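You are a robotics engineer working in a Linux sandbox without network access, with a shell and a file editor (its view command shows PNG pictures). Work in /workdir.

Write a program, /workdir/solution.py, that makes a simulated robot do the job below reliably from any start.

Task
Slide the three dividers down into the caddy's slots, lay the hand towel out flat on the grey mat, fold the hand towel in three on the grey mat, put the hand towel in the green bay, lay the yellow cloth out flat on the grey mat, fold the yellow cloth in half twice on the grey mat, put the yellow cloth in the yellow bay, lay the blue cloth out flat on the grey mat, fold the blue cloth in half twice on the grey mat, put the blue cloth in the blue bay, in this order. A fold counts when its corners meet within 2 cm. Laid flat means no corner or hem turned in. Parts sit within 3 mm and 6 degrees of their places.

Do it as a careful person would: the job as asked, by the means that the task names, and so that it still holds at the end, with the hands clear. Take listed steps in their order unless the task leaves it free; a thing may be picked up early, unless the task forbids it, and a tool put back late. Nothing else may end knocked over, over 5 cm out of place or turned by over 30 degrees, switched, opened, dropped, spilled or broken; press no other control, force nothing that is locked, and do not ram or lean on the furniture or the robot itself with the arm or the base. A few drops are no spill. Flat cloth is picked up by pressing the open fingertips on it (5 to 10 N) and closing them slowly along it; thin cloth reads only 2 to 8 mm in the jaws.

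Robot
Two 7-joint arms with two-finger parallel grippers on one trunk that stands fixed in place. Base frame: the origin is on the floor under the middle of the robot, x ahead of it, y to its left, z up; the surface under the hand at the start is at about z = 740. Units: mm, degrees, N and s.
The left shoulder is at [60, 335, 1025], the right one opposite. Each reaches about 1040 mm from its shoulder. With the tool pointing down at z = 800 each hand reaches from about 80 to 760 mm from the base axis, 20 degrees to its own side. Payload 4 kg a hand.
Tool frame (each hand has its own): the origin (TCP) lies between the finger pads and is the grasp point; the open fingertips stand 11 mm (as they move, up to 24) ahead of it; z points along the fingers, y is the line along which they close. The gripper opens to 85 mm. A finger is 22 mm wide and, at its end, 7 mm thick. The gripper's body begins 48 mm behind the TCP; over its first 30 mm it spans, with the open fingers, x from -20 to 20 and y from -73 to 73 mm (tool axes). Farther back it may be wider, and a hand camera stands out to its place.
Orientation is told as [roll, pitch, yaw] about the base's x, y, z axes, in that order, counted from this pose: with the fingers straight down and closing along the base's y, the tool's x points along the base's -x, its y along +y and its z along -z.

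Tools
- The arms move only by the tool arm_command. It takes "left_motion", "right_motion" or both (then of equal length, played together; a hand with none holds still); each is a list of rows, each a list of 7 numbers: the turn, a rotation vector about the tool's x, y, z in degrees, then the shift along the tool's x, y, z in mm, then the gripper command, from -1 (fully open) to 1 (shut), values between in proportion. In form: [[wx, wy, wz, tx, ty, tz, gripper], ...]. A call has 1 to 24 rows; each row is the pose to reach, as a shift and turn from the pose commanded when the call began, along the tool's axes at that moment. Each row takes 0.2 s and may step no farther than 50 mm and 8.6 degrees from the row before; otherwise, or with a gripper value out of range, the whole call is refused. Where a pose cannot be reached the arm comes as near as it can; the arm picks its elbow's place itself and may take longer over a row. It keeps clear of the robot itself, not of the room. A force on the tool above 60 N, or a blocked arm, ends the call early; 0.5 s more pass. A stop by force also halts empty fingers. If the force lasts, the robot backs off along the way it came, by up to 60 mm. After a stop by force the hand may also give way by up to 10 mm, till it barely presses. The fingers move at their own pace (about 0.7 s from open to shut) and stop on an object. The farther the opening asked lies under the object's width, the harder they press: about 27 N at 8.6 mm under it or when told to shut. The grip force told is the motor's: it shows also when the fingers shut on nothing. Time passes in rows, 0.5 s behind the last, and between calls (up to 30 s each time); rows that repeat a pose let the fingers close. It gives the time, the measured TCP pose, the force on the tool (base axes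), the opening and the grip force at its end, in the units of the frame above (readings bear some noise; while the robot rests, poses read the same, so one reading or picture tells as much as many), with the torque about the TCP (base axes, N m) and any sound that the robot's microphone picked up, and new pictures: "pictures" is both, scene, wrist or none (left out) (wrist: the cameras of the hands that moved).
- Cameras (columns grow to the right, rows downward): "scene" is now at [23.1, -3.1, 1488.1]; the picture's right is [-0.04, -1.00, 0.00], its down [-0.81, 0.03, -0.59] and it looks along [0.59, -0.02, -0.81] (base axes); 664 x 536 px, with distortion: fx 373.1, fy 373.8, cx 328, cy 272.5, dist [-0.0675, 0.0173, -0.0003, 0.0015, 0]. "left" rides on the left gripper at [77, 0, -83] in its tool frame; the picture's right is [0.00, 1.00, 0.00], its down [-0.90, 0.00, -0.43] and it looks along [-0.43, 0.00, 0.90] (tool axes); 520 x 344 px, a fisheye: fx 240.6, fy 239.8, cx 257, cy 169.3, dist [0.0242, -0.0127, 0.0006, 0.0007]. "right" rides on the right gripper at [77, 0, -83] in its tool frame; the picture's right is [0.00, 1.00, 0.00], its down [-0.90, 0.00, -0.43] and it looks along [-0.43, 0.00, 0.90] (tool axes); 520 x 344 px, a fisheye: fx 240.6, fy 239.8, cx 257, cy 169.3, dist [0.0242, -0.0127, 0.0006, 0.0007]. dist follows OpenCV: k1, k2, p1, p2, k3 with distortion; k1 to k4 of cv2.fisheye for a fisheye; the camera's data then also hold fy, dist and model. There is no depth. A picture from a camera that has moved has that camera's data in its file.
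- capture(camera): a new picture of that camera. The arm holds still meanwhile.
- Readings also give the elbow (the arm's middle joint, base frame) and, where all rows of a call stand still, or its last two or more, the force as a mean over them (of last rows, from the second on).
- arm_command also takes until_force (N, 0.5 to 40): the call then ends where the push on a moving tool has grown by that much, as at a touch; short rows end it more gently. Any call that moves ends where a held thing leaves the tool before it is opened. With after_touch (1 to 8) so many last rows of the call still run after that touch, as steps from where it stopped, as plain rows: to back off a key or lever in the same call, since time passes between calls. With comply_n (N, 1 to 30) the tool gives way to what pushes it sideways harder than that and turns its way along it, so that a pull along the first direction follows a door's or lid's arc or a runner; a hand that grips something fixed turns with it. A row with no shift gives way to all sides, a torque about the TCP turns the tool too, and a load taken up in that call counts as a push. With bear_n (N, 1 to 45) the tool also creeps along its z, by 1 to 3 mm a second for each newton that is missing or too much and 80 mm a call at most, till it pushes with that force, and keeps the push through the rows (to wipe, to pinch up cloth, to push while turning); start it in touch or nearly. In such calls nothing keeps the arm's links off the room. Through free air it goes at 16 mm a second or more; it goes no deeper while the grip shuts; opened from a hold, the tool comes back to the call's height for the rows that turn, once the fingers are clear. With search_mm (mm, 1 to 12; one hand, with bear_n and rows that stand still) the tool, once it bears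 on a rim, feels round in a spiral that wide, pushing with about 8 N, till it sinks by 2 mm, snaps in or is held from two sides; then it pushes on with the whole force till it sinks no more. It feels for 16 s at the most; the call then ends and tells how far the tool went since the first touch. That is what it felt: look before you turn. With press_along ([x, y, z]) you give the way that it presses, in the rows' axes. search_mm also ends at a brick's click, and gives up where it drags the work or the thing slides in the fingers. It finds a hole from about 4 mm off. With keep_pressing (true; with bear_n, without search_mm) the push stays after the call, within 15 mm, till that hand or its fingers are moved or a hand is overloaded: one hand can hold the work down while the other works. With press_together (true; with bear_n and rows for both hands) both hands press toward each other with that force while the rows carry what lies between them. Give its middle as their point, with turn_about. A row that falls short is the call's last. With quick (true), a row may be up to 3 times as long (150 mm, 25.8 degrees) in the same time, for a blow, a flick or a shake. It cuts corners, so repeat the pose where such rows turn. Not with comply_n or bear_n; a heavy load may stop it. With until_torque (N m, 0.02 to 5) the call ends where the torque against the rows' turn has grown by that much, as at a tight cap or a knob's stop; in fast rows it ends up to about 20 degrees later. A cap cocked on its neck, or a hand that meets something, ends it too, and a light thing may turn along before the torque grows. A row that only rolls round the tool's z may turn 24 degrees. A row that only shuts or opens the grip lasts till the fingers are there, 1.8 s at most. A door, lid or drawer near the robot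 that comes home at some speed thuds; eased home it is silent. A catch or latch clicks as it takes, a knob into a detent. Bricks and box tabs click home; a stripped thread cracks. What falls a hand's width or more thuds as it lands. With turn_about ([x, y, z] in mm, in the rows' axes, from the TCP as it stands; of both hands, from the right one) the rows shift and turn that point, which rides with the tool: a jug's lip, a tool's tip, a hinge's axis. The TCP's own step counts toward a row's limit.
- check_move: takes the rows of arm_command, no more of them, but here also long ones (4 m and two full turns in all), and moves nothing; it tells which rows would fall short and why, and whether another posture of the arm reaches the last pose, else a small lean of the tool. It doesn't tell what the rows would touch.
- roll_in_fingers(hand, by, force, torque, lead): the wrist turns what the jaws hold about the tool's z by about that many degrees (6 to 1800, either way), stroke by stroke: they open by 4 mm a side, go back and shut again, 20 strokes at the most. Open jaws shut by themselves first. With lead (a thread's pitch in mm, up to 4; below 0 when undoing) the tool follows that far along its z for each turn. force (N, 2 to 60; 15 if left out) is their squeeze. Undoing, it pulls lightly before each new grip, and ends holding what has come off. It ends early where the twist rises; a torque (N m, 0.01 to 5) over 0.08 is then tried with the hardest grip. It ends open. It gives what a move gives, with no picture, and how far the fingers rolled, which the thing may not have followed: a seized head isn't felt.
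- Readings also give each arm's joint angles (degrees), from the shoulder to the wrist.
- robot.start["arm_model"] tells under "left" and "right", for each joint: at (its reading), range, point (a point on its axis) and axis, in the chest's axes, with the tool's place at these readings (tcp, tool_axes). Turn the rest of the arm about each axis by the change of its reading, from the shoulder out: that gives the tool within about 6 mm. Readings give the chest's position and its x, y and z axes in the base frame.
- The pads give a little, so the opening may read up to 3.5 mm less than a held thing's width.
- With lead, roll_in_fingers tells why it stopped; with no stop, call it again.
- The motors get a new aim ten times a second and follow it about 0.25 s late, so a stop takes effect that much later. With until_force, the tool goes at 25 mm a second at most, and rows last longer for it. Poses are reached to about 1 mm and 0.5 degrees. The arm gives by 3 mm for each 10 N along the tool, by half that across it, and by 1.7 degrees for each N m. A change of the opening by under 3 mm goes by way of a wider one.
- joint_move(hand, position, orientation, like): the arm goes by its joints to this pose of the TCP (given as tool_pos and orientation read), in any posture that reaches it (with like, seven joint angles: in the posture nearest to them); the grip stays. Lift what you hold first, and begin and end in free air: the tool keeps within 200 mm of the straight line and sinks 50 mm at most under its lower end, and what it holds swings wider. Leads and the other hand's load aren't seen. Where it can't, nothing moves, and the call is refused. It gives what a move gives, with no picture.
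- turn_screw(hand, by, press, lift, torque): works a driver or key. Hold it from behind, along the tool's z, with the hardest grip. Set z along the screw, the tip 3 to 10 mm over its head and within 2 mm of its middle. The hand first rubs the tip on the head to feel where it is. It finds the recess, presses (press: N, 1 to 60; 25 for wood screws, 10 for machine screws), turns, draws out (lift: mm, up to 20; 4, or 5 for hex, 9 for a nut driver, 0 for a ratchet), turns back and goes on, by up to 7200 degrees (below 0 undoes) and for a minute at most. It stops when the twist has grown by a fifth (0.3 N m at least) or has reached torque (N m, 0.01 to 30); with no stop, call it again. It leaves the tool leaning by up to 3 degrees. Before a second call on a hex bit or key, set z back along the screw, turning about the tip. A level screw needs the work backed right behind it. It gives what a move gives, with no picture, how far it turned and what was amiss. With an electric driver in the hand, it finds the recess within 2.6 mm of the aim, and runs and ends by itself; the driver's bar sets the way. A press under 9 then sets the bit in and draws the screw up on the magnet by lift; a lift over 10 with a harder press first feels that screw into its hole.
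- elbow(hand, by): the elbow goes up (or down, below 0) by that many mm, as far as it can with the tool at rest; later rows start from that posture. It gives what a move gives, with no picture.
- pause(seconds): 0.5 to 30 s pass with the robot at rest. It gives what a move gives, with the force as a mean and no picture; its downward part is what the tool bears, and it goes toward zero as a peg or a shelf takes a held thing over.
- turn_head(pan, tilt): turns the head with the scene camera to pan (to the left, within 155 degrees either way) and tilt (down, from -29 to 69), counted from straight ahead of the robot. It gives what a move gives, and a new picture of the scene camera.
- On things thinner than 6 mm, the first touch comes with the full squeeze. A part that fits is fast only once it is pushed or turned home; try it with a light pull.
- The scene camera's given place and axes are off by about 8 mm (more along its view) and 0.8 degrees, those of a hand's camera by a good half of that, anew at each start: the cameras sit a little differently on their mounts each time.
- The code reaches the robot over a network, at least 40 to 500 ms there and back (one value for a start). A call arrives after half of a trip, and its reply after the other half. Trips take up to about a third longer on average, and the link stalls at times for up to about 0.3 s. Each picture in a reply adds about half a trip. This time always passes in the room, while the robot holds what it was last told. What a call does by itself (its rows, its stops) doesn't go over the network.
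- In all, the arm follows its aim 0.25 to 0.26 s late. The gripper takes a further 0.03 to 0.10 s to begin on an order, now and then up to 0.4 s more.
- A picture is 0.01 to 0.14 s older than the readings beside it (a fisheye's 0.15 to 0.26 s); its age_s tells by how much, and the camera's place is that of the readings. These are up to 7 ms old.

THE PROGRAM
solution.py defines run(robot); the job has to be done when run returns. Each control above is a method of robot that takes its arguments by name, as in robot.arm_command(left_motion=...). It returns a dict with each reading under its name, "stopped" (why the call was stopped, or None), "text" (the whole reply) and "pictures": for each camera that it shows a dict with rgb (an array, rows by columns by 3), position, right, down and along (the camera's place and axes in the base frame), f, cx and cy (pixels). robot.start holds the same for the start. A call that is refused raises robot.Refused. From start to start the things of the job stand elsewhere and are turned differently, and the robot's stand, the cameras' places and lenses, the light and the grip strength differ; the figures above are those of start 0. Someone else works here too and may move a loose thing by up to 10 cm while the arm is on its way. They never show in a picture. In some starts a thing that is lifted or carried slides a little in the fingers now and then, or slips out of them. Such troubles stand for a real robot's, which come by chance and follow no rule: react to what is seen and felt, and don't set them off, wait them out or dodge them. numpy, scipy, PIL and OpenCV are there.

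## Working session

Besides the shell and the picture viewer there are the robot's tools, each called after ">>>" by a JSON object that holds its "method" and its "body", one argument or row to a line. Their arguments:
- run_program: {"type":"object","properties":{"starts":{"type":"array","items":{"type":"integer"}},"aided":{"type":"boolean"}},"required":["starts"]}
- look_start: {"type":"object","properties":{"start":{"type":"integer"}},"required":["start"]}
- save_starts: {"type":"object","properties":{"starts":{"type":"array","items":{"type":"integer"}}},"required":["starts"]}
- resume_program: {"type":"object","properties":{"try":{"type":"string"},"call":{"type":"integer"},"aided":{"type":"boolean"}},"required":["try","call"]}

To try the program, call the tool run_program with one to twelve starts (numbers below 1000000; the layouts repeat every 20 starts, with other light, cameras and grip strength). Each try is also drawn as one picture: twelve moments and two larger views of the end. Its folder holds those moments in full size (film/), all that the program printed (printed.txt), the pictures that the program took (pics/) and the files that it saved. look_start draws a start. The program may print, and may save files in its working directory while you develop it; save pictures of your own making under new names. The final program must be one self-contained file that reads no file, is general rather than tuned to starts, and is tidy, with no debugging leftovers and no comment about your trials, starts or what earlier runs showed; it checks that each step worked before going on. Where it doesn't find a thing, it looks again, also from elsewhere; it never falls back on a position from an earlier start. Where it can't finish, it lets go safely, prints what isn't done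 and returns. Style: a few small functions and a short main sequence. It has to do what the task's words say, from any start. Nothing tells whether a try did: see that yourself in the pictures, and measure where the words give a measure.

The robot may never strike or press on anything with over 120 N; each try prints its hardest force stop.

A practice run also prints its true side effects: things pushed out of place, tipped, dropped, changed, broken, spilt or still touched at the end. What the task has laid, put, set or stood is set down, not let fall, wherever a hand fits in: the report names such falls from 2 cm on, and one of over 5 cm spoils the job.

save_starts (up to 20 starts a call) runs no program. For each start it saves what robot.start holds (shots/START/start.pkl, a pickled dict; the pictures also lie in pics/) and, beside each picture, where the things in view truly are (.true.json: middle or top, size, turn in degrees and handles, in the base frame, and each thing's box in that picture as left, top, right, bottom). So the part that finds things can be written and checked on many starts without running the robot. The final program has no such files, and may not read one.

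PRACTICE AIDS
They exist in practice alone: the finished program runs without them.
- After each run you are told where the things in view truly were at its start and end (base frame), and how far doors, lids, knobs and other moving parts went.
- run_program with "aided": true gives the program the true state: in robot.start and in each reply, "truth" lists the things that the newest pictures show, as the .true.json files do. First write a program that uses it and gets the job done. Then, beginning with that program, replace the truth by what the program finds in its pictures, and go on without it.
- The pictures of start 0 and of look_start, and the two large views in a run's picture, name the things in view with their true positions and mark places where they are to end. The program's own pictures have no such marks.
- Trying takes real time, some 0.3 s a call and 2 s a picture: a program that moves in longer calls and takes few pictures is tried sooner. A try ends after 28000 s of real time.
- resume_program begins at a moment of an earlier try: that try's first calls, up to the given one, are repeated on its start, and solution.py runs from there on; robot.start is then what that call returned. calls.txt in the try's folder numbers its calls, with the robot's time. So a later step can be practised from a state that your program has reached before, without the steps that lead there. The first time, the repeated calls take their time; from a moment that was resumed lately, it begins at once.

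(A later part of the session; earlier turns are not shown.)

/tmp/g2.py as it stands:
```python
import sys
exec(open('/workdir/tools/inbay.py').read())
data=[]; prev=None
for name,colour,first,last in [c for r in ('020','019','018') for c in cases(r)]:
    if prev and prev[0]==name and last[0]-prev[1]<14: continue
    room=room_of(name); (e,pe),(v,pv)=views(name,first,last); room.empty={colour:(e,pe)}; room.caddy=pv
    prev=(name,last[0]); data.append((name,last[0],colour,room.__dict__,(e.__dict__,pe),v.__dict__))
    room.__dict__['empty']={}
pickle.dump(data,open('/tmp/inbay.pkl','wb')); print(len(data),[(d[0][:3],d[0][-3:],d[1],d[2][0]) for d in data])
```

>>> {"method": "run_program", "body": {
  "starts": [605,606,607,608,609,610,611,612,613,614,615,616]
}}

```text
start 605: the program ran to its end; ended at 2952 s after 1128 calls; force stops 0; side effects: none; picture: runs/023_start605/film.png
truly, at the start (base frame, mm): divider middle [627.0, 351.0, 759.0], turned -90.0 degrees; divider middle [665.0, 351.0, 759.0], turned -90.0 degrees; divider middle [703.0, 351.0, 759.0], turned -90.0 degrees; hand towel middle [724.0, 56.0, 756.0]; grey mat top [660.0, -40.0, 740.0], turned 90.0 degrees; green bay top [532.0, -165.0, 744.0], turned -90.0 degrees; yellow cloth middle [753.0, -295.0, 760.0]; yellow bay top [366.0, -255.0, 744.0], turned -90.0 degrees; blue cloth middle [697.0, -147.0, 759.0]; blue bay top [366.0, -75.0, 744.0], turned -90.0 degrees; cloth caddy middle [442.0, -165.0, 757.0], turned -90.0 degrees; orange t-shirt middle [396.0, -517.0, 766.0]; shirt basket middle [520.0, -525.0, 765.0], turned -90.0 degrees; orange t-shirt middle [635.0, -509.0, 770.0]; control knob middle [541.0, 687.0, 752.0], turned -90.0 degrees; control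 knob middle [541.0, 743.0, 752.0], turned -90.0 degrees
truly, at the end (base frame, mm): divider middle [365.0, -165.0, 759.0], turned 0.0 degrees; divider middle [456.0, -257.0, 759.0], turned -90.0 degrees; divider middle [455.0, -73.0, 759.0], turned -90.0 degrees; hand towel middle [420.0, 247.0, 743.0]; grey mat top [660.0, -40.0, 740.0], turned 90.0 degrees; green bay top [532.0, -164.0, 744.0], turned -90.0 degrees; yellow cloth middle [377.0, -251.0, 749.0]; yellow bay top [367.0, -255.0, 744.0], turned -90.0 degrees; blue cloth middle [368.0, -74.0, 749.0]; blue bay top [366.0, -75.0, 744.0], turned -90.0 degrees; orange t-shirt middle [396.0, -517.0, 766.0]; shirt basket middle [520.0, -525.0, 765.0], turned -90.0 degrees; control knob middle [541.0, 687.0, 752.0], turned -90.0 degrees; cloth caddy middle [442.0, -165.0, 757.0], turned -90.0 degrees; orange t-shirt middle [635.0, -509.0, 770.0]; control knob middle [541.0, 743.0, 752.0], turned -90.0 degrees

start 606: the program ran to its end; ended at 2951 s after 1293 calls; force stops 0; side effects: none; picture: runs/023_start606/film.png
truly, at the start (base frame, mm): divider middle [630.0, 369.0, 759.0], turned -97.0 degrees; divider middle [668.0, 364.0, 759.0], turned -97.0 degrees; divider middle [706.0, 360.0, 759.0], turned -97.0 degrees; hand towel middle [724.0, 56.0, 756.0]; grey mat top [660.0, -40.0, 740.0], turned 90.0 degrees; green bay top [532.0, -165.0, 744.0], turned -90.0 degrees; yellow cloth middle [753.0, -295.0, 760.0]; yellow bay top [366.0, -255.0, 744.0], turned -90.0 degrees; blue cloth middle [697.0, -147.0, 759.0]; blue bay top [366.0, -75.0, 744.0], turned -90.0 degrees; cloth caddy middle [442.0, -165.0, 757.0], turned -90.0 degrees; orange t-shirt middle [635.0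, -509.0, 770.0]; shirt basket middle [520.0, -525.0, 765.0], turned -90.0 degrees; orange t-shirt middle [396.0, -517.0, 766.0]; divider holder middle [668.0, 364.0, 748.0], turned -97.0 degrees
truly, at the end (base frame, mm): divider middle [364.0, -165.0, 759.0], turned 0.0 degrees; divider middle [456.0, -256.0, 759.0], turned -90.0 degrees; divider middle [455.0, -73.0, 759.0], turned -90.0 degrees; hand towel middle [522.0, -168.0, 754.0]; grey mat top [660.0, -40.0, 740.0], turned 90.0 degrees; green bay top [531.0, -165.0, 744.0], turned -90.0 degrees; yellow cloth middle [374.0, 216.0, 749.0]; yellow bay top [366.0, -255.0, 744.0], turned -90.0 degrees; blue cloth middle [697.0, -147.0, 759.0]; blue bay top [366.0, -75.0, 744.0], turned -90.0 degrees; orange t-shirt middle [396.0, -517.0, 766.0]; shirt basket middle [520.0, -525.0, 765.0], turned -90.0 degrees; control knob middle [541.0, 687.0, 752.0], turned -90.0 degrees; cloth caddy middle [442.0, -165.0, 757.0], turned -90.0 degrees; orange t-shirt middle [635.0, -509.0, 770.0]; control knob middle [541.0, 743.0, 752.0], turned -90.0 degrees

start 607: the program ran to its end; ended at 2920 s after 1202 calls; force stops 0; side effects: none; picture: runs/023_start607/film.png
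truly, at the start (base frame, mm): divider middle [628.0, 360.0, 759.0], turned -100.0 degrees; divider middle [665.0, 354.0, 759.0], turned -100.0 degrees; divider middle [703.0, 347.0, 759.0], turned -100.0 degrees; hand towel middle [724.0, 56.0, 756.0]; grey mat top [660.0, -40.0, 740.0], turned 90.0 degrees; green bay top [532.0, -165.0, 744.0], turned -90.0 degrees; yellow cloth middle [753.0, -295.0, 760.0]; yellow bay top [366.0, -255.0, 744.0], turned -90.0 degrees; blue cloth middle [697.0, -147.0, 759.0]; blue bay top [366.0, -75.0, 744.0], turned -90.0 degrees; divider holder middle [665.0, 354.0, 748.0], turned -100.0 degrees; cloth caddy middle [442.0, -165.0, 757.0], turned -90.0 degrees; orange t-shirt middle [396.0, -517.0, 766.0]; shirt basket middle [520.0, -525.0, 765.0], turned -90.0 degrees; orange t-shirt middle [635.0, -509.0, 770.0]
truly, at the end (base frame, mm): divider middle [455.0, -75.0, 759.0], turned -90.0 degrees; divider middle [363.0, -165.0, 759.0], turned 0.0 degrees; divider middle [454.0, -258.0, 759.0], turned -90.0 degrees; hand towel middle [529.0, -169.0, 758.0]; grey mat top [660.0, -40.0, 740.0], turned 90.0 degrees; green bay top [531.0, -166.0, 744.0], turned -90.0 degrees; yellow cloth middle [473.0, 334.0, 752.0]; yellow bay top [365.0, -255.0, 744.0], turned -90.0 degrees; blue cloth middle [697.0, -147.0, 759.0]; blue bay top [365.0, -75.0, 744.0], turned -90.0 degrees; orange t-shirt middle [396.0, -517.0, 766.0]; shirt basket middle [520.0, -525.0, 765.0], turned -90.0 degrees; control knob middle [541.0, 687.0, 752.0], turned -90.0 degrees; cloth caddy middle [441.0, -166.0, 757.0], turned -90.0 degrees; orange t-shirt middle [635.0, -509.0, 770.0]; control knob middle [541.0, 743.0, 752.0], turned -90.0 degrees

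start 608: the program ran to its end; ended at 2922 s after 1211 calls; force stops 0; side effects: none; picture: runs/023_start608/film.png
truly, at the start (base frame, mm): divider middle [637.0, 307.0, 759.0], turned -78.0 degrees; divider middle [674.0, 315.0, 759.0], turned -78.0 degrees; divider middle [711.0, 323.0, 759.0], turned -78.0 degrees; hand towel middle [724.0, 56.0, 756.0]; grey mat top [660.0, -40.0, 740.0], turned 90.0 degrees; green bay top [531.0, -165.0, 744.0], turned -90.0 degrees; yellow cloth middle [752.0, -295.0, 760.0]; yellow bay top [366.0, -255.0, 744.0], turned -90.0 degrees; blue cloth middle [697.0, -147.0, 759.0]; blue bay top [366.0, -75.0, 744.0], turned -90.0 degrees; control knob middle [541.0, 687.0, 752.0], turned -90.0 degrees; control knob middle [541.0, 743.0, 752.0], turned -90.0 degrees; cloth caddy middle [442.0, -165.0, 757.0], turned -90.0 degrees; fuse middle [595.0, 678.0, 753.0], turned -90.0 degrees; relay middle [607.0, 743.0, 761.0], turned -75.0 degrees; fuse middle [637.0, 678.0, 753.0], turned -90.0 degrees
truly, at the end (base frame, mm): divider middle [455.0, -74.0, 759.0], turned -90.0 degrees; divider middle [364.0, -165.0, 759.0], turned 0.0 degrees; divider middle [455.0, -256.0, 759.0], turned -90.0 degrees; hand towel middle [538.0, -165.0, 756.0]; grey mat top [660.0, -40.0, 740.0], turned 90.0 degrees; green bay top [531.0, -165.0, 744.0], turned -90.0 degrees; yellow cloth middle [415.0, 254.0, 742.0]; yellow bay top [365.0, -255.0, 744.0], turned -90.0 degrees; blue cloth middle [697.0, -147.0, 759.0]; blue bay top [365.0, -75.0, 744.0], turned -90.0 degrees; orange t-shirt middle [396.0, -517.0, 766.0]; shirt basket middle [520.0, -525.0, 765.0], turned -90.0 degrees; control knob middle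 [541.0, 687.0, 752.0], turned -90.0 degrees; cloth caddy middle [441.0, -165.0, 757.0], turned -90.0 degrees; orange t-shirt middle [635.0, -509.0, 770.0]; control knob middle [541.0, 743.0, 752.0], turned -90.0 degrees

start 609: the program ran to its end; ended at 2960 s after 1163 calls; force stops 0; side effects: none; picture: runs/023_start609/film.png
truly, at the start (base frame, mm): divider middle [640.0, 382.0, 759.0], turned -96.0 degrees; divider middle [677.0, 378.0, 759.0], turned -96.0 degrees; divider middle [715.0, 374.0, 759.0], turned -96.0 degrees; hand towel middle [724.0, 56.0, 756.0]; grey mat top [660.0, -40.0, 740.0], turned 90.0 degrees; green bay top [532.0, -165.0, 744.0], turned -90.0 degrees; yellow cloth middle [753.0, -295.0, 760.0]; yellow bay top [366.0, -255.0, 744.0], turned -90.0 degrees; blue cloth middle [697.0, -147.0, 759.0]; blue bay top [366.0, -75.0, 744.0], turned -90.0 degrees; cloth caddy middle [442.0, -165.0, 757.0], turned -90.0 degrees; divider holder middle [677.0, 378.0, 748.0], turned -96.0 degrees; orange t-shirt middle [396.0, -517.0, 766.0]; orange t-shirt middle [635.0, -509.0, 770.0]; shirt basket middle [520.0, -525.0, 765.0], turned -90.0 degrees
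truly, at the end (base frame, mm): divider middle [454.0, -73.0, 759.0], turned -90.0 degrees; divider middle [363.0, -164.0, 759.0], turned 0.0 degrees; divider middle [455.0, -256.0, 759.0], turned -90.0 degrees; hand towel middle [537.0, -168.0, 755.0]; grey mat top [660.0, -40.0, 740.0], turned 90.0 degrees; green bay top [531.0, -164.0, 744.0], turned -90.0 degrees; yellow cloth middle [386.0, 243.0, 742.0]; yellow bay top [365.0, -254.0, 744.0], turned -90.0 degrees; blue cloth middle [697.0, -147.0, 759.0]; blue bay top [365.0, -74.0, 744.0], turned -90.0 degrees; orange t-shirt middle [396.0, -517.0, 766.0]; shirt basket middle [520.0, -525.0, 765.0], turned -90.0 degrees; control knob middle [541.0, 687.0, 752.0], turned -90.0 degrees; cloth caddy middle [441.0, -164.0, 757.0], turned -90.0 degrees; orange t-shirt middle [635.0, -509.0, 770.0]; control knob middle [541.0, 743.0, 752.0], turned -90.0 degrees

start 610: the program ran to its end; ended at 2958 s after 1090 calls; force stops 0; side effects: none; picture: runs/023_start610/film.png
truly, at the start (base frame, mm): divider middle [627.0, 350.0, 759.0], turned -95.0 degrees; divider middle [665.0, 347.0, 759.0], turned -95.0 degrees; divider middle [703.0, 344.0, 759.0], turned -95.0 degrees; hand towel middle [724.0, 56.0, 756.0]; grey mat top [660.0, -40.0, 740.0], turned 90.0 degrees; green bay top [531.0, -165.0, 744.0], turned -90.0 degrees; yellow cloth middle [752.0, -295.0, 760.0]; yellow bay top [366.0, -255.0, 744.0], turned -90.0 degrees; blue cloth middle [697.0, -147.0, 759.0]; blue bay top [366.0, -75.0, 744.0], turned -90.0 degrees; control knob middle [541.0, 687.0, 752.0], turned -90.0 degrees; control knob middle [541.0, 743.0, 752.0], turned -90.0 degrees; cloth caddy middle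 [442.0, -165.0, 757.0], turned -90.0 degrees; fuse middle [595.0, 678.0, 753.0], turned -90.0 degrees; relay middle [607.0, 743.0, 761.0], turned -75.0 degrees; fuse middle [637.0, 678.0, 753.0], turned -90.0 degrees
truly, at the end (base frame, mm): divider middle [457.0, -257.0, 759.0], turned -90.0 degrees; divider middle [457.0, -73.0, 759.0], turned 90.0 degrees; divider middle [365.0, -165.0, 759.0], turned 0.0 degrees; hand towel middle [539.0, -169.0, 753.0]; grey mat top [660.0, -40.0, 740.0], turned 90.0 degrees; green bay top [533.0, -165.0, 744.0], turned -90.0 degrees; yellow cloth middle [417.0, 234.0, 744.0]; yellow bay top [368.0, -255.0, 744.0], turned -90.0 degrees; blue cloth middle [697.0, -147.0, 759.0]; blue bay top [368.0, -75.0, 744.0], turned -90.0 degrees; orange t-shirt middle [396.0, -517.0, 766.0]; shirt basket middle [520.0, -525.0, 765.0], turned -90.0 degrees; control knob middle [541.0, 687.0, 752.0], turned -90.0 degrees; cloth caddy middle [444.0, -165.0, 757.0], turned -90.0 degrees; orange t-shirt middle [635.0, -509.0, 770.0]; control knob middle [541.0, 743.0, 752.0], turned -90.0 degrees

start 611: the program ran to its end; ended at 2820 s after 1023 calls; force stops 0; side effects: none; picture: runs/023_start611/film.png
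truly, at the start (base frame, mm): divider middle [639.0, 326.0, 759.0], turned -103.0 degrees; divider middle [676.0, 317.0, 759.0], turned -103.0 degrees; divider middle [713.0, 309.0, 759.0], turned -103.0 degrees; hand towel middle [724.0, 56.0, 756.0]; grey mat top [660.0, -40.0, 740.0], turned 90.0 degrees; green bay top [532.0, -165.0, 744.0], turned -90.0 degrees; yellow cloth middle [753.0, -295.0, 760.0]; yellow bay top [366.0, -255.0, 744.0], turned -90.0 degrees; blue cloth middle [697.0, -147.0, 759.0]; blue bay top [366.0, -75.0, 744.0], turned -90.0 degrees; cloth caddy middle [442.0, -165.0, 757.0], turned -90.0 degrees; divider holder middle [676.0, 317.0, 748.0], turned -103.0 degrees
truly, at the end (base frame, mm): divider middle [456.0, -73.0, 759.0], turned -90.0 degrees; divider middle [364.0, -164.0, 759.0], turned 0.0 degrees; divider middle [455.0, -256.0, 759.0], turned -90.0 degrees; hand towel middle [534.0, -164.0, 756.0]; grey mat top [660.0, -40.0, 740.0], turned 90.0 degrees; green bay top [532.0, -164.0, 744.0], turned -90.0 degrees; yellow cloth middle [371.0, -256.0, 749.0]; yellow bay top [366.0, -254.0, 744.0], turned -90.0 degrees; blue cloth middle [366.0, -72.0, 749.0]; blue bay top [366.0, -74.0, 744.0], turned -90.0 degrees; orange t-shirt middle [396.0, -517.0, 766.0]; shirt basket middle [520.0, -525.0, 765.0], turned -90.0 degrees; control knob middle [541.0, 687.0, 752.0], turned -90.0 degrees; cloth caddy middle [442.0, -164.0, 757.0], turned -90.0 degrees; orange t-shirt middle [635.0, -509.0, 770.0]; control knob middle [541.0, 743.0, 752.0], turned -90.0 degrees

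start 612: the program ran to its end; ended at 2926 s after 1136 calls; force stops 0; side effects: none; picture: runs/023_start612/film.png
truly, at the start (base frame, mm): divider middle [628.0, 381.0, 759.0], turned -77.0 degrees; divider middle [666.0, 390.0, 759.0], turned -77.0 degrees; divider middle [703.0, 398.0, 759.0], turned -77.0 degrees; hand towel middle [724.0, 56.0, 756.0]; grey mat top [660.0, -40.0, 740.0], turned 90.0 degrees; green bay top [532.0, -165.0, 744.0], turned -90.0 degrees; yellow cloth middle [753.0, -295.0, 760.0]; yellow bay top [366.0, -255.0, 744.0], turned -90.0 degrees; blue cloth middle [697.0, -147.0, 759.0]; blue bay top [366.0, -75.0, 744.0], turned -90.0 degrees; cloth caddy middle [442.0, -165.0, 757.0], turned -90.0 degrees; orange t-shirt middle [396.0, -517.0, 766.0]; shirt basket middle [520.0, -525.0, 765.0], turned -90.0 degrees; orange t-shirt middle [635.0, -509.0, 770.0]; divider holder middle [666.0, 390.0, 748.0], turned -77.0 degrees
truly, at the end (base frame, mm): divider middle [363.0, -165.0, 759.0], turned 0.0 degrees; divider middle [455.0, -72.0, 759.0], turned -90.0 degrees; divider middle [455.0, -256.0, 759.0], turned -90.0 degrees; hand towel middle [532.0, -165.0, 754.0]; grey mat top [660.0, -40.0, 740.0], turned 90.0 degrees; green bay top [531.0, -165.0, 744.0], turned -90.0 degrees; yellow cloth middle [366.0, -253.0, 749.0]; yellow bay top [365.0, -255.0, 744.0], turned -90.0 degrees; blue cloth middle [399.0, 249.0, 742.0]; blue bay top [365.0, -75.0, 744.0], turned -90.0 degrees; orange t-shirt middle [396.0, -517.0, 766.0]; shirt basket middle [520.0, -525.0, 765.0], turned -90.0 degrees; control knob middle [541.0, 687.0, 752.0], turned -90.0 degrees; cloth caddy middle [441.0, -165.0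, 757.0], turned -90.0 degrees; orange t-shirt middle [635.0, -509.0, 770.0]; control knob middle [541.0, 743.0, 752.0], turned -90.0 degrees

start 613: the program ran to its end; ended at 675 s after 295 calls; force stops 0; side effects: none; picture: runs/023_start613/film.png
truly, at the start (base frame, mm): divider middle [635.0, 330.0, 759.0], turned -85.0 degrees; divider middle [673.0, 334.0, 759.0], turned -85.0 degrees; divider middle [711.0, 337.0, 759.0], turned -85.0 degrees; hand towel middle [724.0, 56.0, 756.0]; grey mat top [660.0, -40.0, 740.0], turned 90.0 degrees; green bay top [532.0, -165.0, 744.0], turned -90.0 degrees; yellow cloth middle [753.0, -295.0, 760.0]; yellow bay top [366.0, -255.0, 744.0], turned -90.0 degrees; blue cloth middle [697.0, -147.0, 759.0]; blue bay top [366.0, -75.0, 744.0], turned -90.0 degrees; cloth caddy middle [442.0, -165.0, 757.0], turned -90.0 degrees; divider holder middle [673.0, 334.0, 748.0], turned -85.0 degrees; orange t-shirt middle [396.0, -517.0, 766.0]; shirt basket middle [520.0, -525.0, 765.0], turned -90.0 degrees; orange t-shirt middle [635.0, -509.0, 770.0]
truly, at the end (base frame, mm): divider middle [634.0, 330.0, 759.0], turned -85.0 degrees; divider middle [658.0, 325.0, 758.0], turned -81.0 degrees; divider middle [456.0, -257.0, 759.0], turned -90.0 degrees; hand towel middle [724.0, 56.0, 756.0]; grey mat top [660.0, -40.0, 740.0], turned 90.0 degrees; green bay top [532.0, -165.0, 744.0], turned -90.0 degrees; yellow cloth middle [753.0, -295.0, 760.0]; yellow bay top [366.0, -255.0, 744.0], turned -90.0 degrees; blue cloth middle [697.0, -147.0, 759.0]; blue bay top [366.0, -75.0, 744.0], turned -90.0 degrees; orange t-shirt middle [396.0, -517.0, 766.0]; shirt basket middle [520.0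, -525.0, 765.0], turned -90.0 degrees; control knob middle [541.0, 687.0, 752.0], turned -90.0 degrees; cloth caddy middle [442.0, -165.0, 757.0], turned -90.0 degrees; orange t-shirt middle [635.0, -509.0, 770.0]; control knob middle [541.0, 743.0, 752.0], turned -90.0 degrees

start 614: the program ran to its end; ended at 2806 s after 1048 calls; force stops 0; side effects: none; picture: runs/023_start614/film.png
truly, at the start (base frame, mm): divider middle [630.0, 387.0, 759.0], turned -104.0 degrees; divider middle [667.0, 378.0, 759.0], turned -104.0 degrees; divider middle [704.0, 369.0, 759.0], turned -104.0 degrees; hand towel middle [724.0, 56.0, 756.0]; grey mat top [660.0, -40.0, 740.0], turned 90.0 degrees; green bay top [532.0, -165.0, 744.0], turned -90.0 degrees; yellow cloth middle [753.0, -295.0, 760.0]; yellow bay top [366.0, -255.0, 744.0], turned -90.0 degrees; blue cloth middle [697.0, -147.0, 759.0]; blue bay top [366.0, -75.0, 744.0], turned -90.0 degrees; cloth caddy middle [442.0, -165.0, 757.0], turned -90.0 degrees; divider holder middle [667.0, 378.0, 748.0], turned -104.0 degrees; orange t-shirt middle [396.0, -517.0, 766.0]; shirt basket middle [520.0, -525.0, 765.0], turned -90.0 degrees; orange t-shirt middle [635.0, -509.0, 770.0]
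truly, at the end (base frame, mm): divider middle [364.0, -166.0, 759.0], turned 0.0 degrees; divider middle [455.0, -258.0, 759.0], turned -90.0 degrees; divider middle [455.0, -75.0, 759.0], turned -90.0 degrees; hand towel middle [532.0, -162.0, 757.0]; grey mat top [660.0, -40.0, 740.0], turned 90.0 degrees; green bay top [531.0, -166.0, 744.0], turned -90.0 degrees; yellow cloth middle [367.0, -257.0, 750.0]; yellow bay top [365.0, -256.0, 744.0], turned -90.0 degrees; blue cloth middle [366.0, -72.0, 749.0]; blue bay top [365.0, -76.0, 744.0], turned -90.0 degrees; orange t-shirt middle [396.0, -517.0, 766.0]; shirt basket middle [520.0, -525.0, 765.0], turned -90.0 degrees; control knob middle [541.0, 687.0, 752.0], turned -90.0 degrees; cloth caddy middle [441.0, -166.0, 757.0], turned -90.0 degrees; orange t-shirt middle [635.0, -509.0, 770.0]; control knob middle [541.0, 743.0, 752.0], turned -90.0 degrees

start 615: the program ran to its end; ended at 2400 s after 985 calls; force stops 0; side effects: none; picture: runs/023_start615/film.png
truly, at the start (base frame, mm): divider middle [636.0, 349.0, 759.0], turned -64.0 degrees; divider middle [670.0, 366.0, 759.0], turned -64.0 degrees; divider middle [704.0, 383.0, 759.0], turned -64.0 degrees; hand towel middle [724.0, 56.0, 756.0]; grey mat top [660.0, -40.0, 740.0], turned 90.0 degrees; green bay top [532.0, -165.0, 744.0], turned -90.0 degrees; yellow cloth middle [753.0, -295.0, 760.0]; yellow bay top [366.0, -255.0, 744.0], turned -90.0 degrees; blue cloth middle [697.0, -147.0, 759.0]; blue bay top [366.0, -75.0, 744.0], turned -90.0 degrees; cloth caddy middle [442.0, -165.0, 757.0], turned -90.0 degrees; divider holder middle [670.0, 366.0, 748.0], turned -64.0 degrees; orange t-shirt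 middle [635.0, -509.0, 770.0]; shirt basket middle [520.0, -525.0, 765.0], turned -90.0 degrees; orange t-shirt middle [396.0, -517.0, 766.0]
truly, at the end (base frame, mm): divider middle [365.0, -163.0, 759.0], turned 0.0 degrees; divider middle [456.0, -256.0, 759.0], turned -91.0 degrees; divider middle [457.0, -74.0, 759.0], turned -90.0 degrees; hand towel middle [531.0, -169.0, 754.0]; grey mat top [660.0, -40.0, 740.0], turned 90.0 degrees; green bay top [533.0, -165.0, 744.0], turned -90.0 degrees; yellow cloth middle [371.0, -253.0, 751.0]; yellow bay top [367.0, -253.0, 744.0], turned -90.0 degrees; blue cloth middle [370.0, -74.0, 749.0]; blue bay top [368.0, -73.0, 744.0], turned -90.0 degrees; orange t-shirt middle [396.0, -517.0, 766.0]; shirt basket middle [520.0, -525.0, 765.0], turned -90.0 degrees; control knob middle [541.0, 687.0, 752.0], turned -90.0 degrees; cloth caddy middle [443.0, -164.0, 757.0], turned -90.0 degrees; orange t-shirt middle [635.0, -509.0, 770.0]; control knob middle [541.0, 743.0, 752.0], turned -90.0 degrees

start 616: the program ran to its end; ended at 2602 s after 955 calls; force stops 0; side effects: none; picture: runs/023_start616/film.png
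truly, at the start (base frame, mm): divider middle [635.0, 394.0, 759.0], turned -101.0 degrees; divider middle [673.0, 387.0, 759.0], turned -101.0 degrees; divider middle [710.0, 380.0, 759.0], turned -101.0 degrees; hand towel middle [724.0, 56.0, 756.0]; grey mat top [660.0, -40.0, 740.0], turned 90.0 degrees; green bay top [532.0, -165.0, 744.0], turned -90.0 degrees; yellow cloth middle [753.0, -295.0, 760.0]; yellow bay top [366.0, -255.0, 744.0], turned -90.0 degrees; blue cloth middle [697.0, -147.0, 759.0]; blue bay top [366.0, -75.0, 744.0], turned -90.0 degrees; cloth caddy middle [442.0, -165.0, 757.0], turned -90.0 degrees; divider holder middle [673.0, 387.0, 748.0], turned -101.0 degrees; orange t-shirt middle [396.0, -517.0, 766.0]; shirt basket middle [520.0, -525.0, 765.0], turned -90.0 degrees; orange t-shirt middle [635.0, -509.0, 770.0]
truly, at the end (base frame, mm): divider middle [365.0, -164.0, 759.0], turned 0.0 degrees; divider middle [456.0, -257.0, 759.0], turned -90.0 degrees; divider middle [456.0, -73.0, 759.0], turned -90.0 degrees; hand towel middle [537.0, -165.0, 755.0]; grey mat top [660.0, -40.0, 740.0], turned 90.0 degrees; green bay top [532.0, -165.0, 744.0], turned -90.0 degrees; yellow cloth middle [367.0, -251.0, 750.0]; yellow bay top [366.0, -254.0, 744.0], turned -90.0 degrees; blue cloth middle [365.0, -72.0, 749.0]; blue bay top [367.0, -74.0, 744.0], turned -90.0 degrees; orange t-shirt middle [396.0, -517.0, 766.0]; shirt basket middle [520.0, -525.0, 765.0], turned -90.0 degrees; control knob middle [541.0, 687.0, 752.0], turned -90.0 degrees; cloth caddy middle [443.0, -165.0, 757.0], turned -90.0 degrees; orange t-shirt middle [635.0, -509.0, 770.0]; control knob middle [541.0, 743.0, 752.0], turned -90.0 degrees
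```

```bash
cd /workdir; python3 tools/seq.py 023 605 606 607 608 609 610 | sed 's/!cloth_is_not_i /!/g'
```

```text
605 DIV@243 
   green@256 40:58:100/4<F3>33[104 252 111 259/4]<SR>STOWED@434 
   yellow@446 25.41:76:99/4<F1>50[122 242 122 248/4]<F2>27[124 127 123 129/15].36.37.47:61:80:91<A>89<A>70:99/8<F1>51[123 245 121 249/8]<F2>28[123 130 133 137/21]:28.37:81:98/5<F1>50[121 247 122 242/4]<F2>26[123 123 121 128/6]<SR>STOWED@1362 
   blue@1376 21.35.43.52:90<A>!41:59:90<A>98/6<F1>50[122 247 121 242/5]<F2>26[124 124 123 123/7]<SR>STOWED@1841 NOTSTOWED@1849<fetch>!arms_would_mee<fetch>!arms_would_mee<fetch>!arms_would_mee<fetch>!arms_would_mee<fetch>!arms_would_mee<fetch>
   green@2089 30:32.!arms_would_mee 32.57:86<A>101/5<F3>33[115 256 102 257/5]<SR>NOTSTOWED@2381<fetch>31.54.51:101/3<F3>35[104 257 123 262/8].!26:52:55:85:86<A>87<A>88<A>88<A>90<A>
606 DIV@210 
   green@224 40:58:85:80:64:93<A>100/5<F3>34[111 254 109 261/6]<SR>NOTSTOWED@536<fetch>44:64:101/3<F3>34[114 250 114 259/4]<SR>STOWED@753 
   yellow@764 25.34.42:71:82:99/6<F1>50[121 245 121 242/3]<F2>26[126 122 121 122/6]<SR>NOTSTOWED@1057<fetch>47:88<A>98/15<s>98/16<A>99/8<F1>50[122 246 121 243/4]<F2>26[128 122 120 124/5]<SR>NOTSTOWED@1354 !yellow_cloth_i NOTSTOWED@1371 !yellow_cloth_i NOTSTOWED@1388 !yellow_cloth_i NOTSTOWED@1404 !yellow_cloth_i NOTSTOWED@1421 !yellow_cloth_i NOTSTOWED@1438 !yellow_cloth_i NOTSTOWED@1455 !yellow_cloth_i NOTSTOWED@1472 !yellow_cloth_i NOTSTOWED@1490 !yellow_cloth_i NOTSTOWED@1506<fetch>43.42:86:!76:!72:96/7<F1>50[122 243 120 244/8]<F2>26[116 132 124 126/8].!25.36:!something_hard 36:!something_hard 36:30:36:68:83:88<A>96/6<A>96/10<A>90<A>94/10<A>96/10<F1>51[120 250 127 244/5].42.52.36:46:92<A>77:76:94/10<A>96/16<s>97/13<F1>50[123 252 122 239/6]<F2>26[122 122 123 126/5]<SR>!not_all_layers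 NOTSTOWED@2730 26.!31.29.48:46:53 :
607 DIV@221 
   green@234 40:56:84:87<A>90<A>98/5<A>101/4<F3>37[117 261 121 265/13].47:75:101/4<F3>36[122 258 114 254/6].40:70:82:100/6<F3>36[109 256 124 262/12].38:44:68:90<A>90<A>88<A>88<A>88<A>88<A>86:86:85:85:84:82:80:80:78:84:100/5<F3>32[108 246 105 262/5]<SR>STOWED@1648 
   yellow@1658 24.30:!32.32:46:34:52:76:!67:96/5<F1>49[121 247 122 237/10]<F2>25[117 125 123 126/5]<SR>!not_all_layers NOTSTOWED@2074 25.31.50:96/15<s>96/15<A>97/7<F1>50[123 244 122 246/7].!34.32.59:94/14<s>94/16<A>90<A>98/16<s>97/16<A>99/10<F1>50[122 246 122 244/5]<F2>28[132 130 128 127/21].57:44:96/17<A>98/6<F1>50[124 246 120 248/6]<F2>28[133 128 128 126/9] .
608 DIV@220 
   green@232 41:56:97/6<A>101/4<F3>34[119 248 108 264/8]<SR>STOWED@436 
   yellow@446 24.33:58:!arms_are_in_ea 59:89<A>85:!76:98/4<F1>50[121 244 121 244/4]<F2>26[127 122 121 129/6]<SR>!not_all_layers NOTSTOWED@785 27:34:36.52:66:98/15<s>96/15<A>99/4<F1>50[122 244 121 248/5]<F2>28[132 135 126 123/18].26.36.!20.29.34.37.40.61:!42.43:68:99/11<F1>50[125 251 120 240/12]<F2>27[129 126 122 128/15].30.38:56:98/5<F1>49[121 246 120 236/5].36:47.45:39.42:41:49.44:80:96/14<s>97/13<A>90<A>99/8<F1>51[125 248 120 247/9]<F2>25[126 124 116 123/13].52:!39:73:61.32:41:57:56:78.35:38:91<A>93<A>94/16<s>95/13<A>96/16<s>97/15<A>
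609 DIV@219 
   green@232 40:55:54:47:55:57:61:98/5<F3>32[104 248 104 266/6]<SR>NOTSTOWED@611<fetch>35:77:79:100/4<F3>36[108 255 123 268/14].47:47:99/5<F3>33[102 254 113 261/9]<SR>STOWED@1019 
   yellow@1031 24.38:57:63:58:69:62:66:62:64:64:59:61:65:57:81:!39.52:54:71:65:64:66:64:65:65:70:71:60:63:64:62:!67:58:58:59:57:52:69:72:71:70:46:36.81:69:72 :
610 !divider_is_not !divider_is_not DIV@395 
   green@410 40:43:59:56:98/5<A>100/4<F3>36[114 257 122 254/6]<SR>STOWED@731 
   yellow@746 24.39:41:55:97/4<F1>50[122 243 122 247/4]<F2>28[125 128 129 128/6]<SR>!not_all_layers NOTSTOWED@1050 27.25.54:30.32:43:77:88<A>75:66.51.31.38:43.34:43:48.38:36:26:35:69:91<A>83:82:76:76:80:81:81:80:82:79:84:82:88<A>90<A>74.40:51.57:77:85:90<A>93/11<A>
```

```bash
cd /workdir && python3 tools/seq.py 023 611 612 614 615 616 | sed 's/!cloth_is_not_i /!/g'; cut -c1-150 runs/023_start613/log.txt | grep -v "look_at_bar\|plate_in" | tail -32
```

```text
611 DIV@250 
   green@265 40:57:84:86<A>81:80:89<A>94/10<A>96/8<A>100/5<F3>36[110 259 120 261/10]<SR>STOWED@718 
   yellow@732 25.34.46.32.34:50:!51:86<A>74:99/8<s>99/6<F1>50[121 245 121 245/6]<F2>26[127 126 123 122/9]<SR>STOWED@1254 
   blue@1267 21.35:49.71:68:91<A>85:76.47:44:80:90<A>83:70:79:96/17<A>98/17<A>90<A>99/15<s>66:84:97/13<s>57:66:72:79:75:69:78:79:86:97/7<F1>50[123 246 123 244/6]<F2>25[120 126 120 116/8]<SR>NOTSTOWED@2731 !cloth_lies_awk STOWED@2800 STOWED@2810 STOWED@2813
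612 !divider_is_not DIV@350 
   green@364 40:56:100/5<F3>35[114 256 112 262/8]<SR>STOWED@560 
   yellow@571 25.50:51:97/9<s>97/6<F1>50[121 245 121 244/4]<F2>25[120 122 122 125/2]<SR>STOWED@836 
   blue@847 21.39:27.34:62:99/7<F1>50[122 246 122 242/3]<F2>26[124 122 121 123/4]<SR>NOTSTOWED@1148<fetch>80:98/5<F1>50[122 245 122 243/4]<F2>27[122 126 126 128/11].32.31.!31:29:49:!arms_are_in_ea 48:!arms_are_in_ea 48:68:86:!76:!69:98/12<s>98/6<F1>50[122 242 122 249/6].!24.32:39.63:66:97/6<F1>50[119 254 125 236/6].43:!something_hard 45:94/10<s>98/8<F1>50[120 248 123 244/3]<F2>27[130 128 126 122/13].!26.34.43:65:95/9<F1>51[122 248 122 245/6]<F2>26[114 133 123 128/15].!27.!28.!22.30.35:57.33:38:37:92<A>90<A>
614 DIV@239 
   green@252 40:55:99/6<F3>33[107 250 109 261/5]<SR>STOWED@440 
   yellow@451 25.36:!31.36:37:80:97/6<F1>49[121 245 120 241/3]<F2>26[115 133 122 128/12].!25:!27.29.34.44:79:99/7<F1>50[122 249 122 241/7]<F2>27[134 125 120 125/14].!26.38:97/4<F1>50[121 243 123 245/6]<F2>26[122 127 121 126/8]<SR>NOTSTOWED@1313<fetch>27.36:47:64:98/8<F1>50[122 247 121 240/3]<F2>26[132 118 125 119/11].!25.!25.32:!30:49:44:!45:52:49:92<A>100/8<F1>51[121 246 122 250/6]<F2>28[123 136 128 137/25]:29:42.33.49.35:60:98/8<F1>50[121 246 122 242/4]<F2>26[122 122 123 124/4]<SR>STOWED@2471 
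   blue@2494 21.27.32:53:98/6<F1>50[122 243 120 250/10]<F2>26[123 126 120 126/7]<SR>STOWED@2789 STOWED@2797 STOWED@2800
615 DIV@220 
   green@233 40:56:78:98/6<F3>33[113 253 104 260/5]<SR>STOWED@438 
   yellow@448 25.28:44:45:33.25.36.37:54:87<A>76:85:95/6<F1>48[114 236 122 251/13].!46.40:48:64:80:93<A>93<A>93<A>91<A>81:96/16<s>97/15<A>97/14<s>97/5<F1>51[124 247 119 248/8]<F2>25[122 123 119 124/4]<SR>NOTSTOWED@1510<fetch>31.37.39.57:91<A>96/13<s>96/5<F1>50[119 243 124 244/12]<F2>26[115 123 124 132/13].46:93<A>94/16<A>96/15<s>97/6<F1>50[123 241 121 247/12]<F2>26[119 126 123 126/5]<SR>STOWED@2106 
   blue@2116 21.37:51:76:98/5<F1>50[123 245 122 245/4]<F2>25[123 121 119 125/4]<SR>STOWED@2380 STOWED@2383 STOWED@2386
616 DIV@241 
   green@258 40:57:78:99/6<F3>35[115 251 114 257/4]<SR>STOWED@477 
   yellow@491 24.28.42.40.46:!41.61:75:72:88<A>73:98/14<s>98/14<A>96/12<s>96/4<F1>50[121 243 120 245/3]<F2>26[127 125 122 124/9]<SR>!not_all_layers NOTSTOWED@1089 26.49.84:97/13<A>98/6<F1>50[123 245 122 244/6]<F2>26[126 129 123 120/5]<SR>STOWED@1377 
   blue@1390 21.40.37.44:53.!52.46.!47:!46:98/7<F1>50[120 246 122 247/5]<F2>26[117 126 125 126/9]<SR>NOTSTOWED@1847<fetch>39.35.37:42:47:45:40:62:62:72:67:!60:80:98/5<F1>50[121 247 121 242/5]<F2>26[123 121 123 125/4]<SR>STOWED@2590 STOWED@2592 STOWED@2596
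[32 80s r104] STATE survey
[52 130s r269] seated True
[52 130s r269] Done: fitting divider 1
[61 152s r297] STOP stopped in row 8 (left hand): the held thing left the tool; the commanded pose is now the measured one
[61 152s r297] Trying again: the divider is not in the fingers
[84 202s r357] Trying again: no divider is to be seen
[105 250s r407] Trying again: no divider is to be seen
[126 297s r456] Trying again: no divider is to be seen
[147 345s r504] Trying again: no divider is to be seen
[168 391s r554] Trying again: no divider is to be seen
[189 439s r607] Trying again: no divider is to be seen
[212 489s r663] Trying again: no divider is to be seen
[233 537s r717] Trying again: no divider is to be seen
[252 576s r759] Trying again: no divider is to be seen
[273 624s r806] Trying again: no divider is to be seen
[294 670s r851] Trying again: no divider is to be seen
[294 670s r851] Stopped, as a slot is still empty. Not done: fitting divider 2; fitting divider 3; folding and stowing the hand towel; folding and sto
```

```bash
cd /workdir && cp /tmp/inbay.pkl /tmp/inbay020.pkl && sed -i "s/('020','019','018')/('023',)/" /tmp/g2.py && python3 /tmp/g2.py >/dev/null && python3 /tmp/g4.py g | grep -v True; cp view/m.png view/m2.png; python3 /tmp/g4.py yb | grep -v None
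```

```text
605:159 green [268.4 108.9 247.3 100. ] misfit 8.3 seams 0.017 lag 25 False
605:685 green [268.8 108.8 247.3  99.1] misfit 8.7 seams 0.017 lag 24 False
605:703 green [234.9 111.1 234.  100.4] misfit 10.8 seams 0.053 lag 19 False
605:721 green [244.4 117.7 234.3 101.8] misfit 9.9 seams 0.023 lag 19 False
605:739 green [236.9 114.1 220.2 102.2] misfit 14.8 seams 0.102 lag 14 False
605:757 green [245.4 114.5 218.6 103.4] misfit 13.7 seams 0.051 lag 17 False
605:775 green [226.8 116.  205.1  98.8] misfit 15.2 seams 0.100 lag 104 False
605:899 green [256.7  97.8 258.7  97. ] misfit 8.3 seams 0.027 lag 29 False
606:226 green [262.8 101.8 244.7  93.5] misfit 7.7 seams 0.013 lag 8 False
609:247 green [261.9  98.6 255.4  93. ] misfit 5.1 seams 0.010 lag 11 False
605:496 yellow [118.9 123.2 121.8 123.9] misfit 9.8 seams 0.011 lag 10 True
605:671 blue [117.8 115.6 120.3 106.1] misfit 15.4 seams 0.011 lag 8 False
606:438 yellow [ 77.5 132.2 130.7 123.2] misfit 15.4 seams 0.013 lag 19 False
606:686 yellow [122.2 123.5 111.1 120.8] misfit 5.0 seams 0.051 lag 28 False
611:461 yellow [119.1 123.2 118.4 120. ] misfit 2.9 seams 0.010 lag 7 True
611:986 blue [126.8 131.6 148.1  43.1] misfit 33.8 seams 0.011 lag 11 False
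611:1000 blue [119.3 119.5 121.8 117.3] misfit 2.7 seams 0.011 lag 7 True
611:1016 blue [119.8 118.8 121.3 115.6] misfit 7.1 seams 0.011 lag 7 True
612:318 yellow [118.8 120.6 118.7 120.1] misfit 1.6 seams 0.009 lag 8 True
612:435 blue [126.6 107.6 106.4 114.5] misfit 30.5 seams 0.031 lag 13 False
614:487 yellow [ 84.  131.5 135.3 126.1] misfit 20.0 seams 0.011 lag 8 False
614:926 yellow [115.7 118.1 121.9 124.6] misfit 2.7 seams 0.010 lag 7 True
614:1041 blue [118.8 118.5 120.8 124.5] misfit 4.5 seams 0.011 lag 7 True
615:623 yellow [119.2 133.2 121.2 115. ] misfit 17.0 seams 0.010 lag 17 False
615:867 yellow [125.9 126.5 123.2 121.2] misfit 4.8 seams 0.009 lag 9 True
615:977 blue [120.8 119.6 115.6 114.5] misfit 8.3 seams 0.010 lag 7 True
616:514 yellow [120.2 120.5 125.3 120.1] misfit 4.4 seams 0.010 lag 14 True
616:684 blue [115.5 135.1 125.4 122.3] misfit 24.3 seams 0.036 lag 31 False
616:950 blue [119.3 121.9 121.1 116.3] misfit 5.5 seams 0.012 lag 13 True
```

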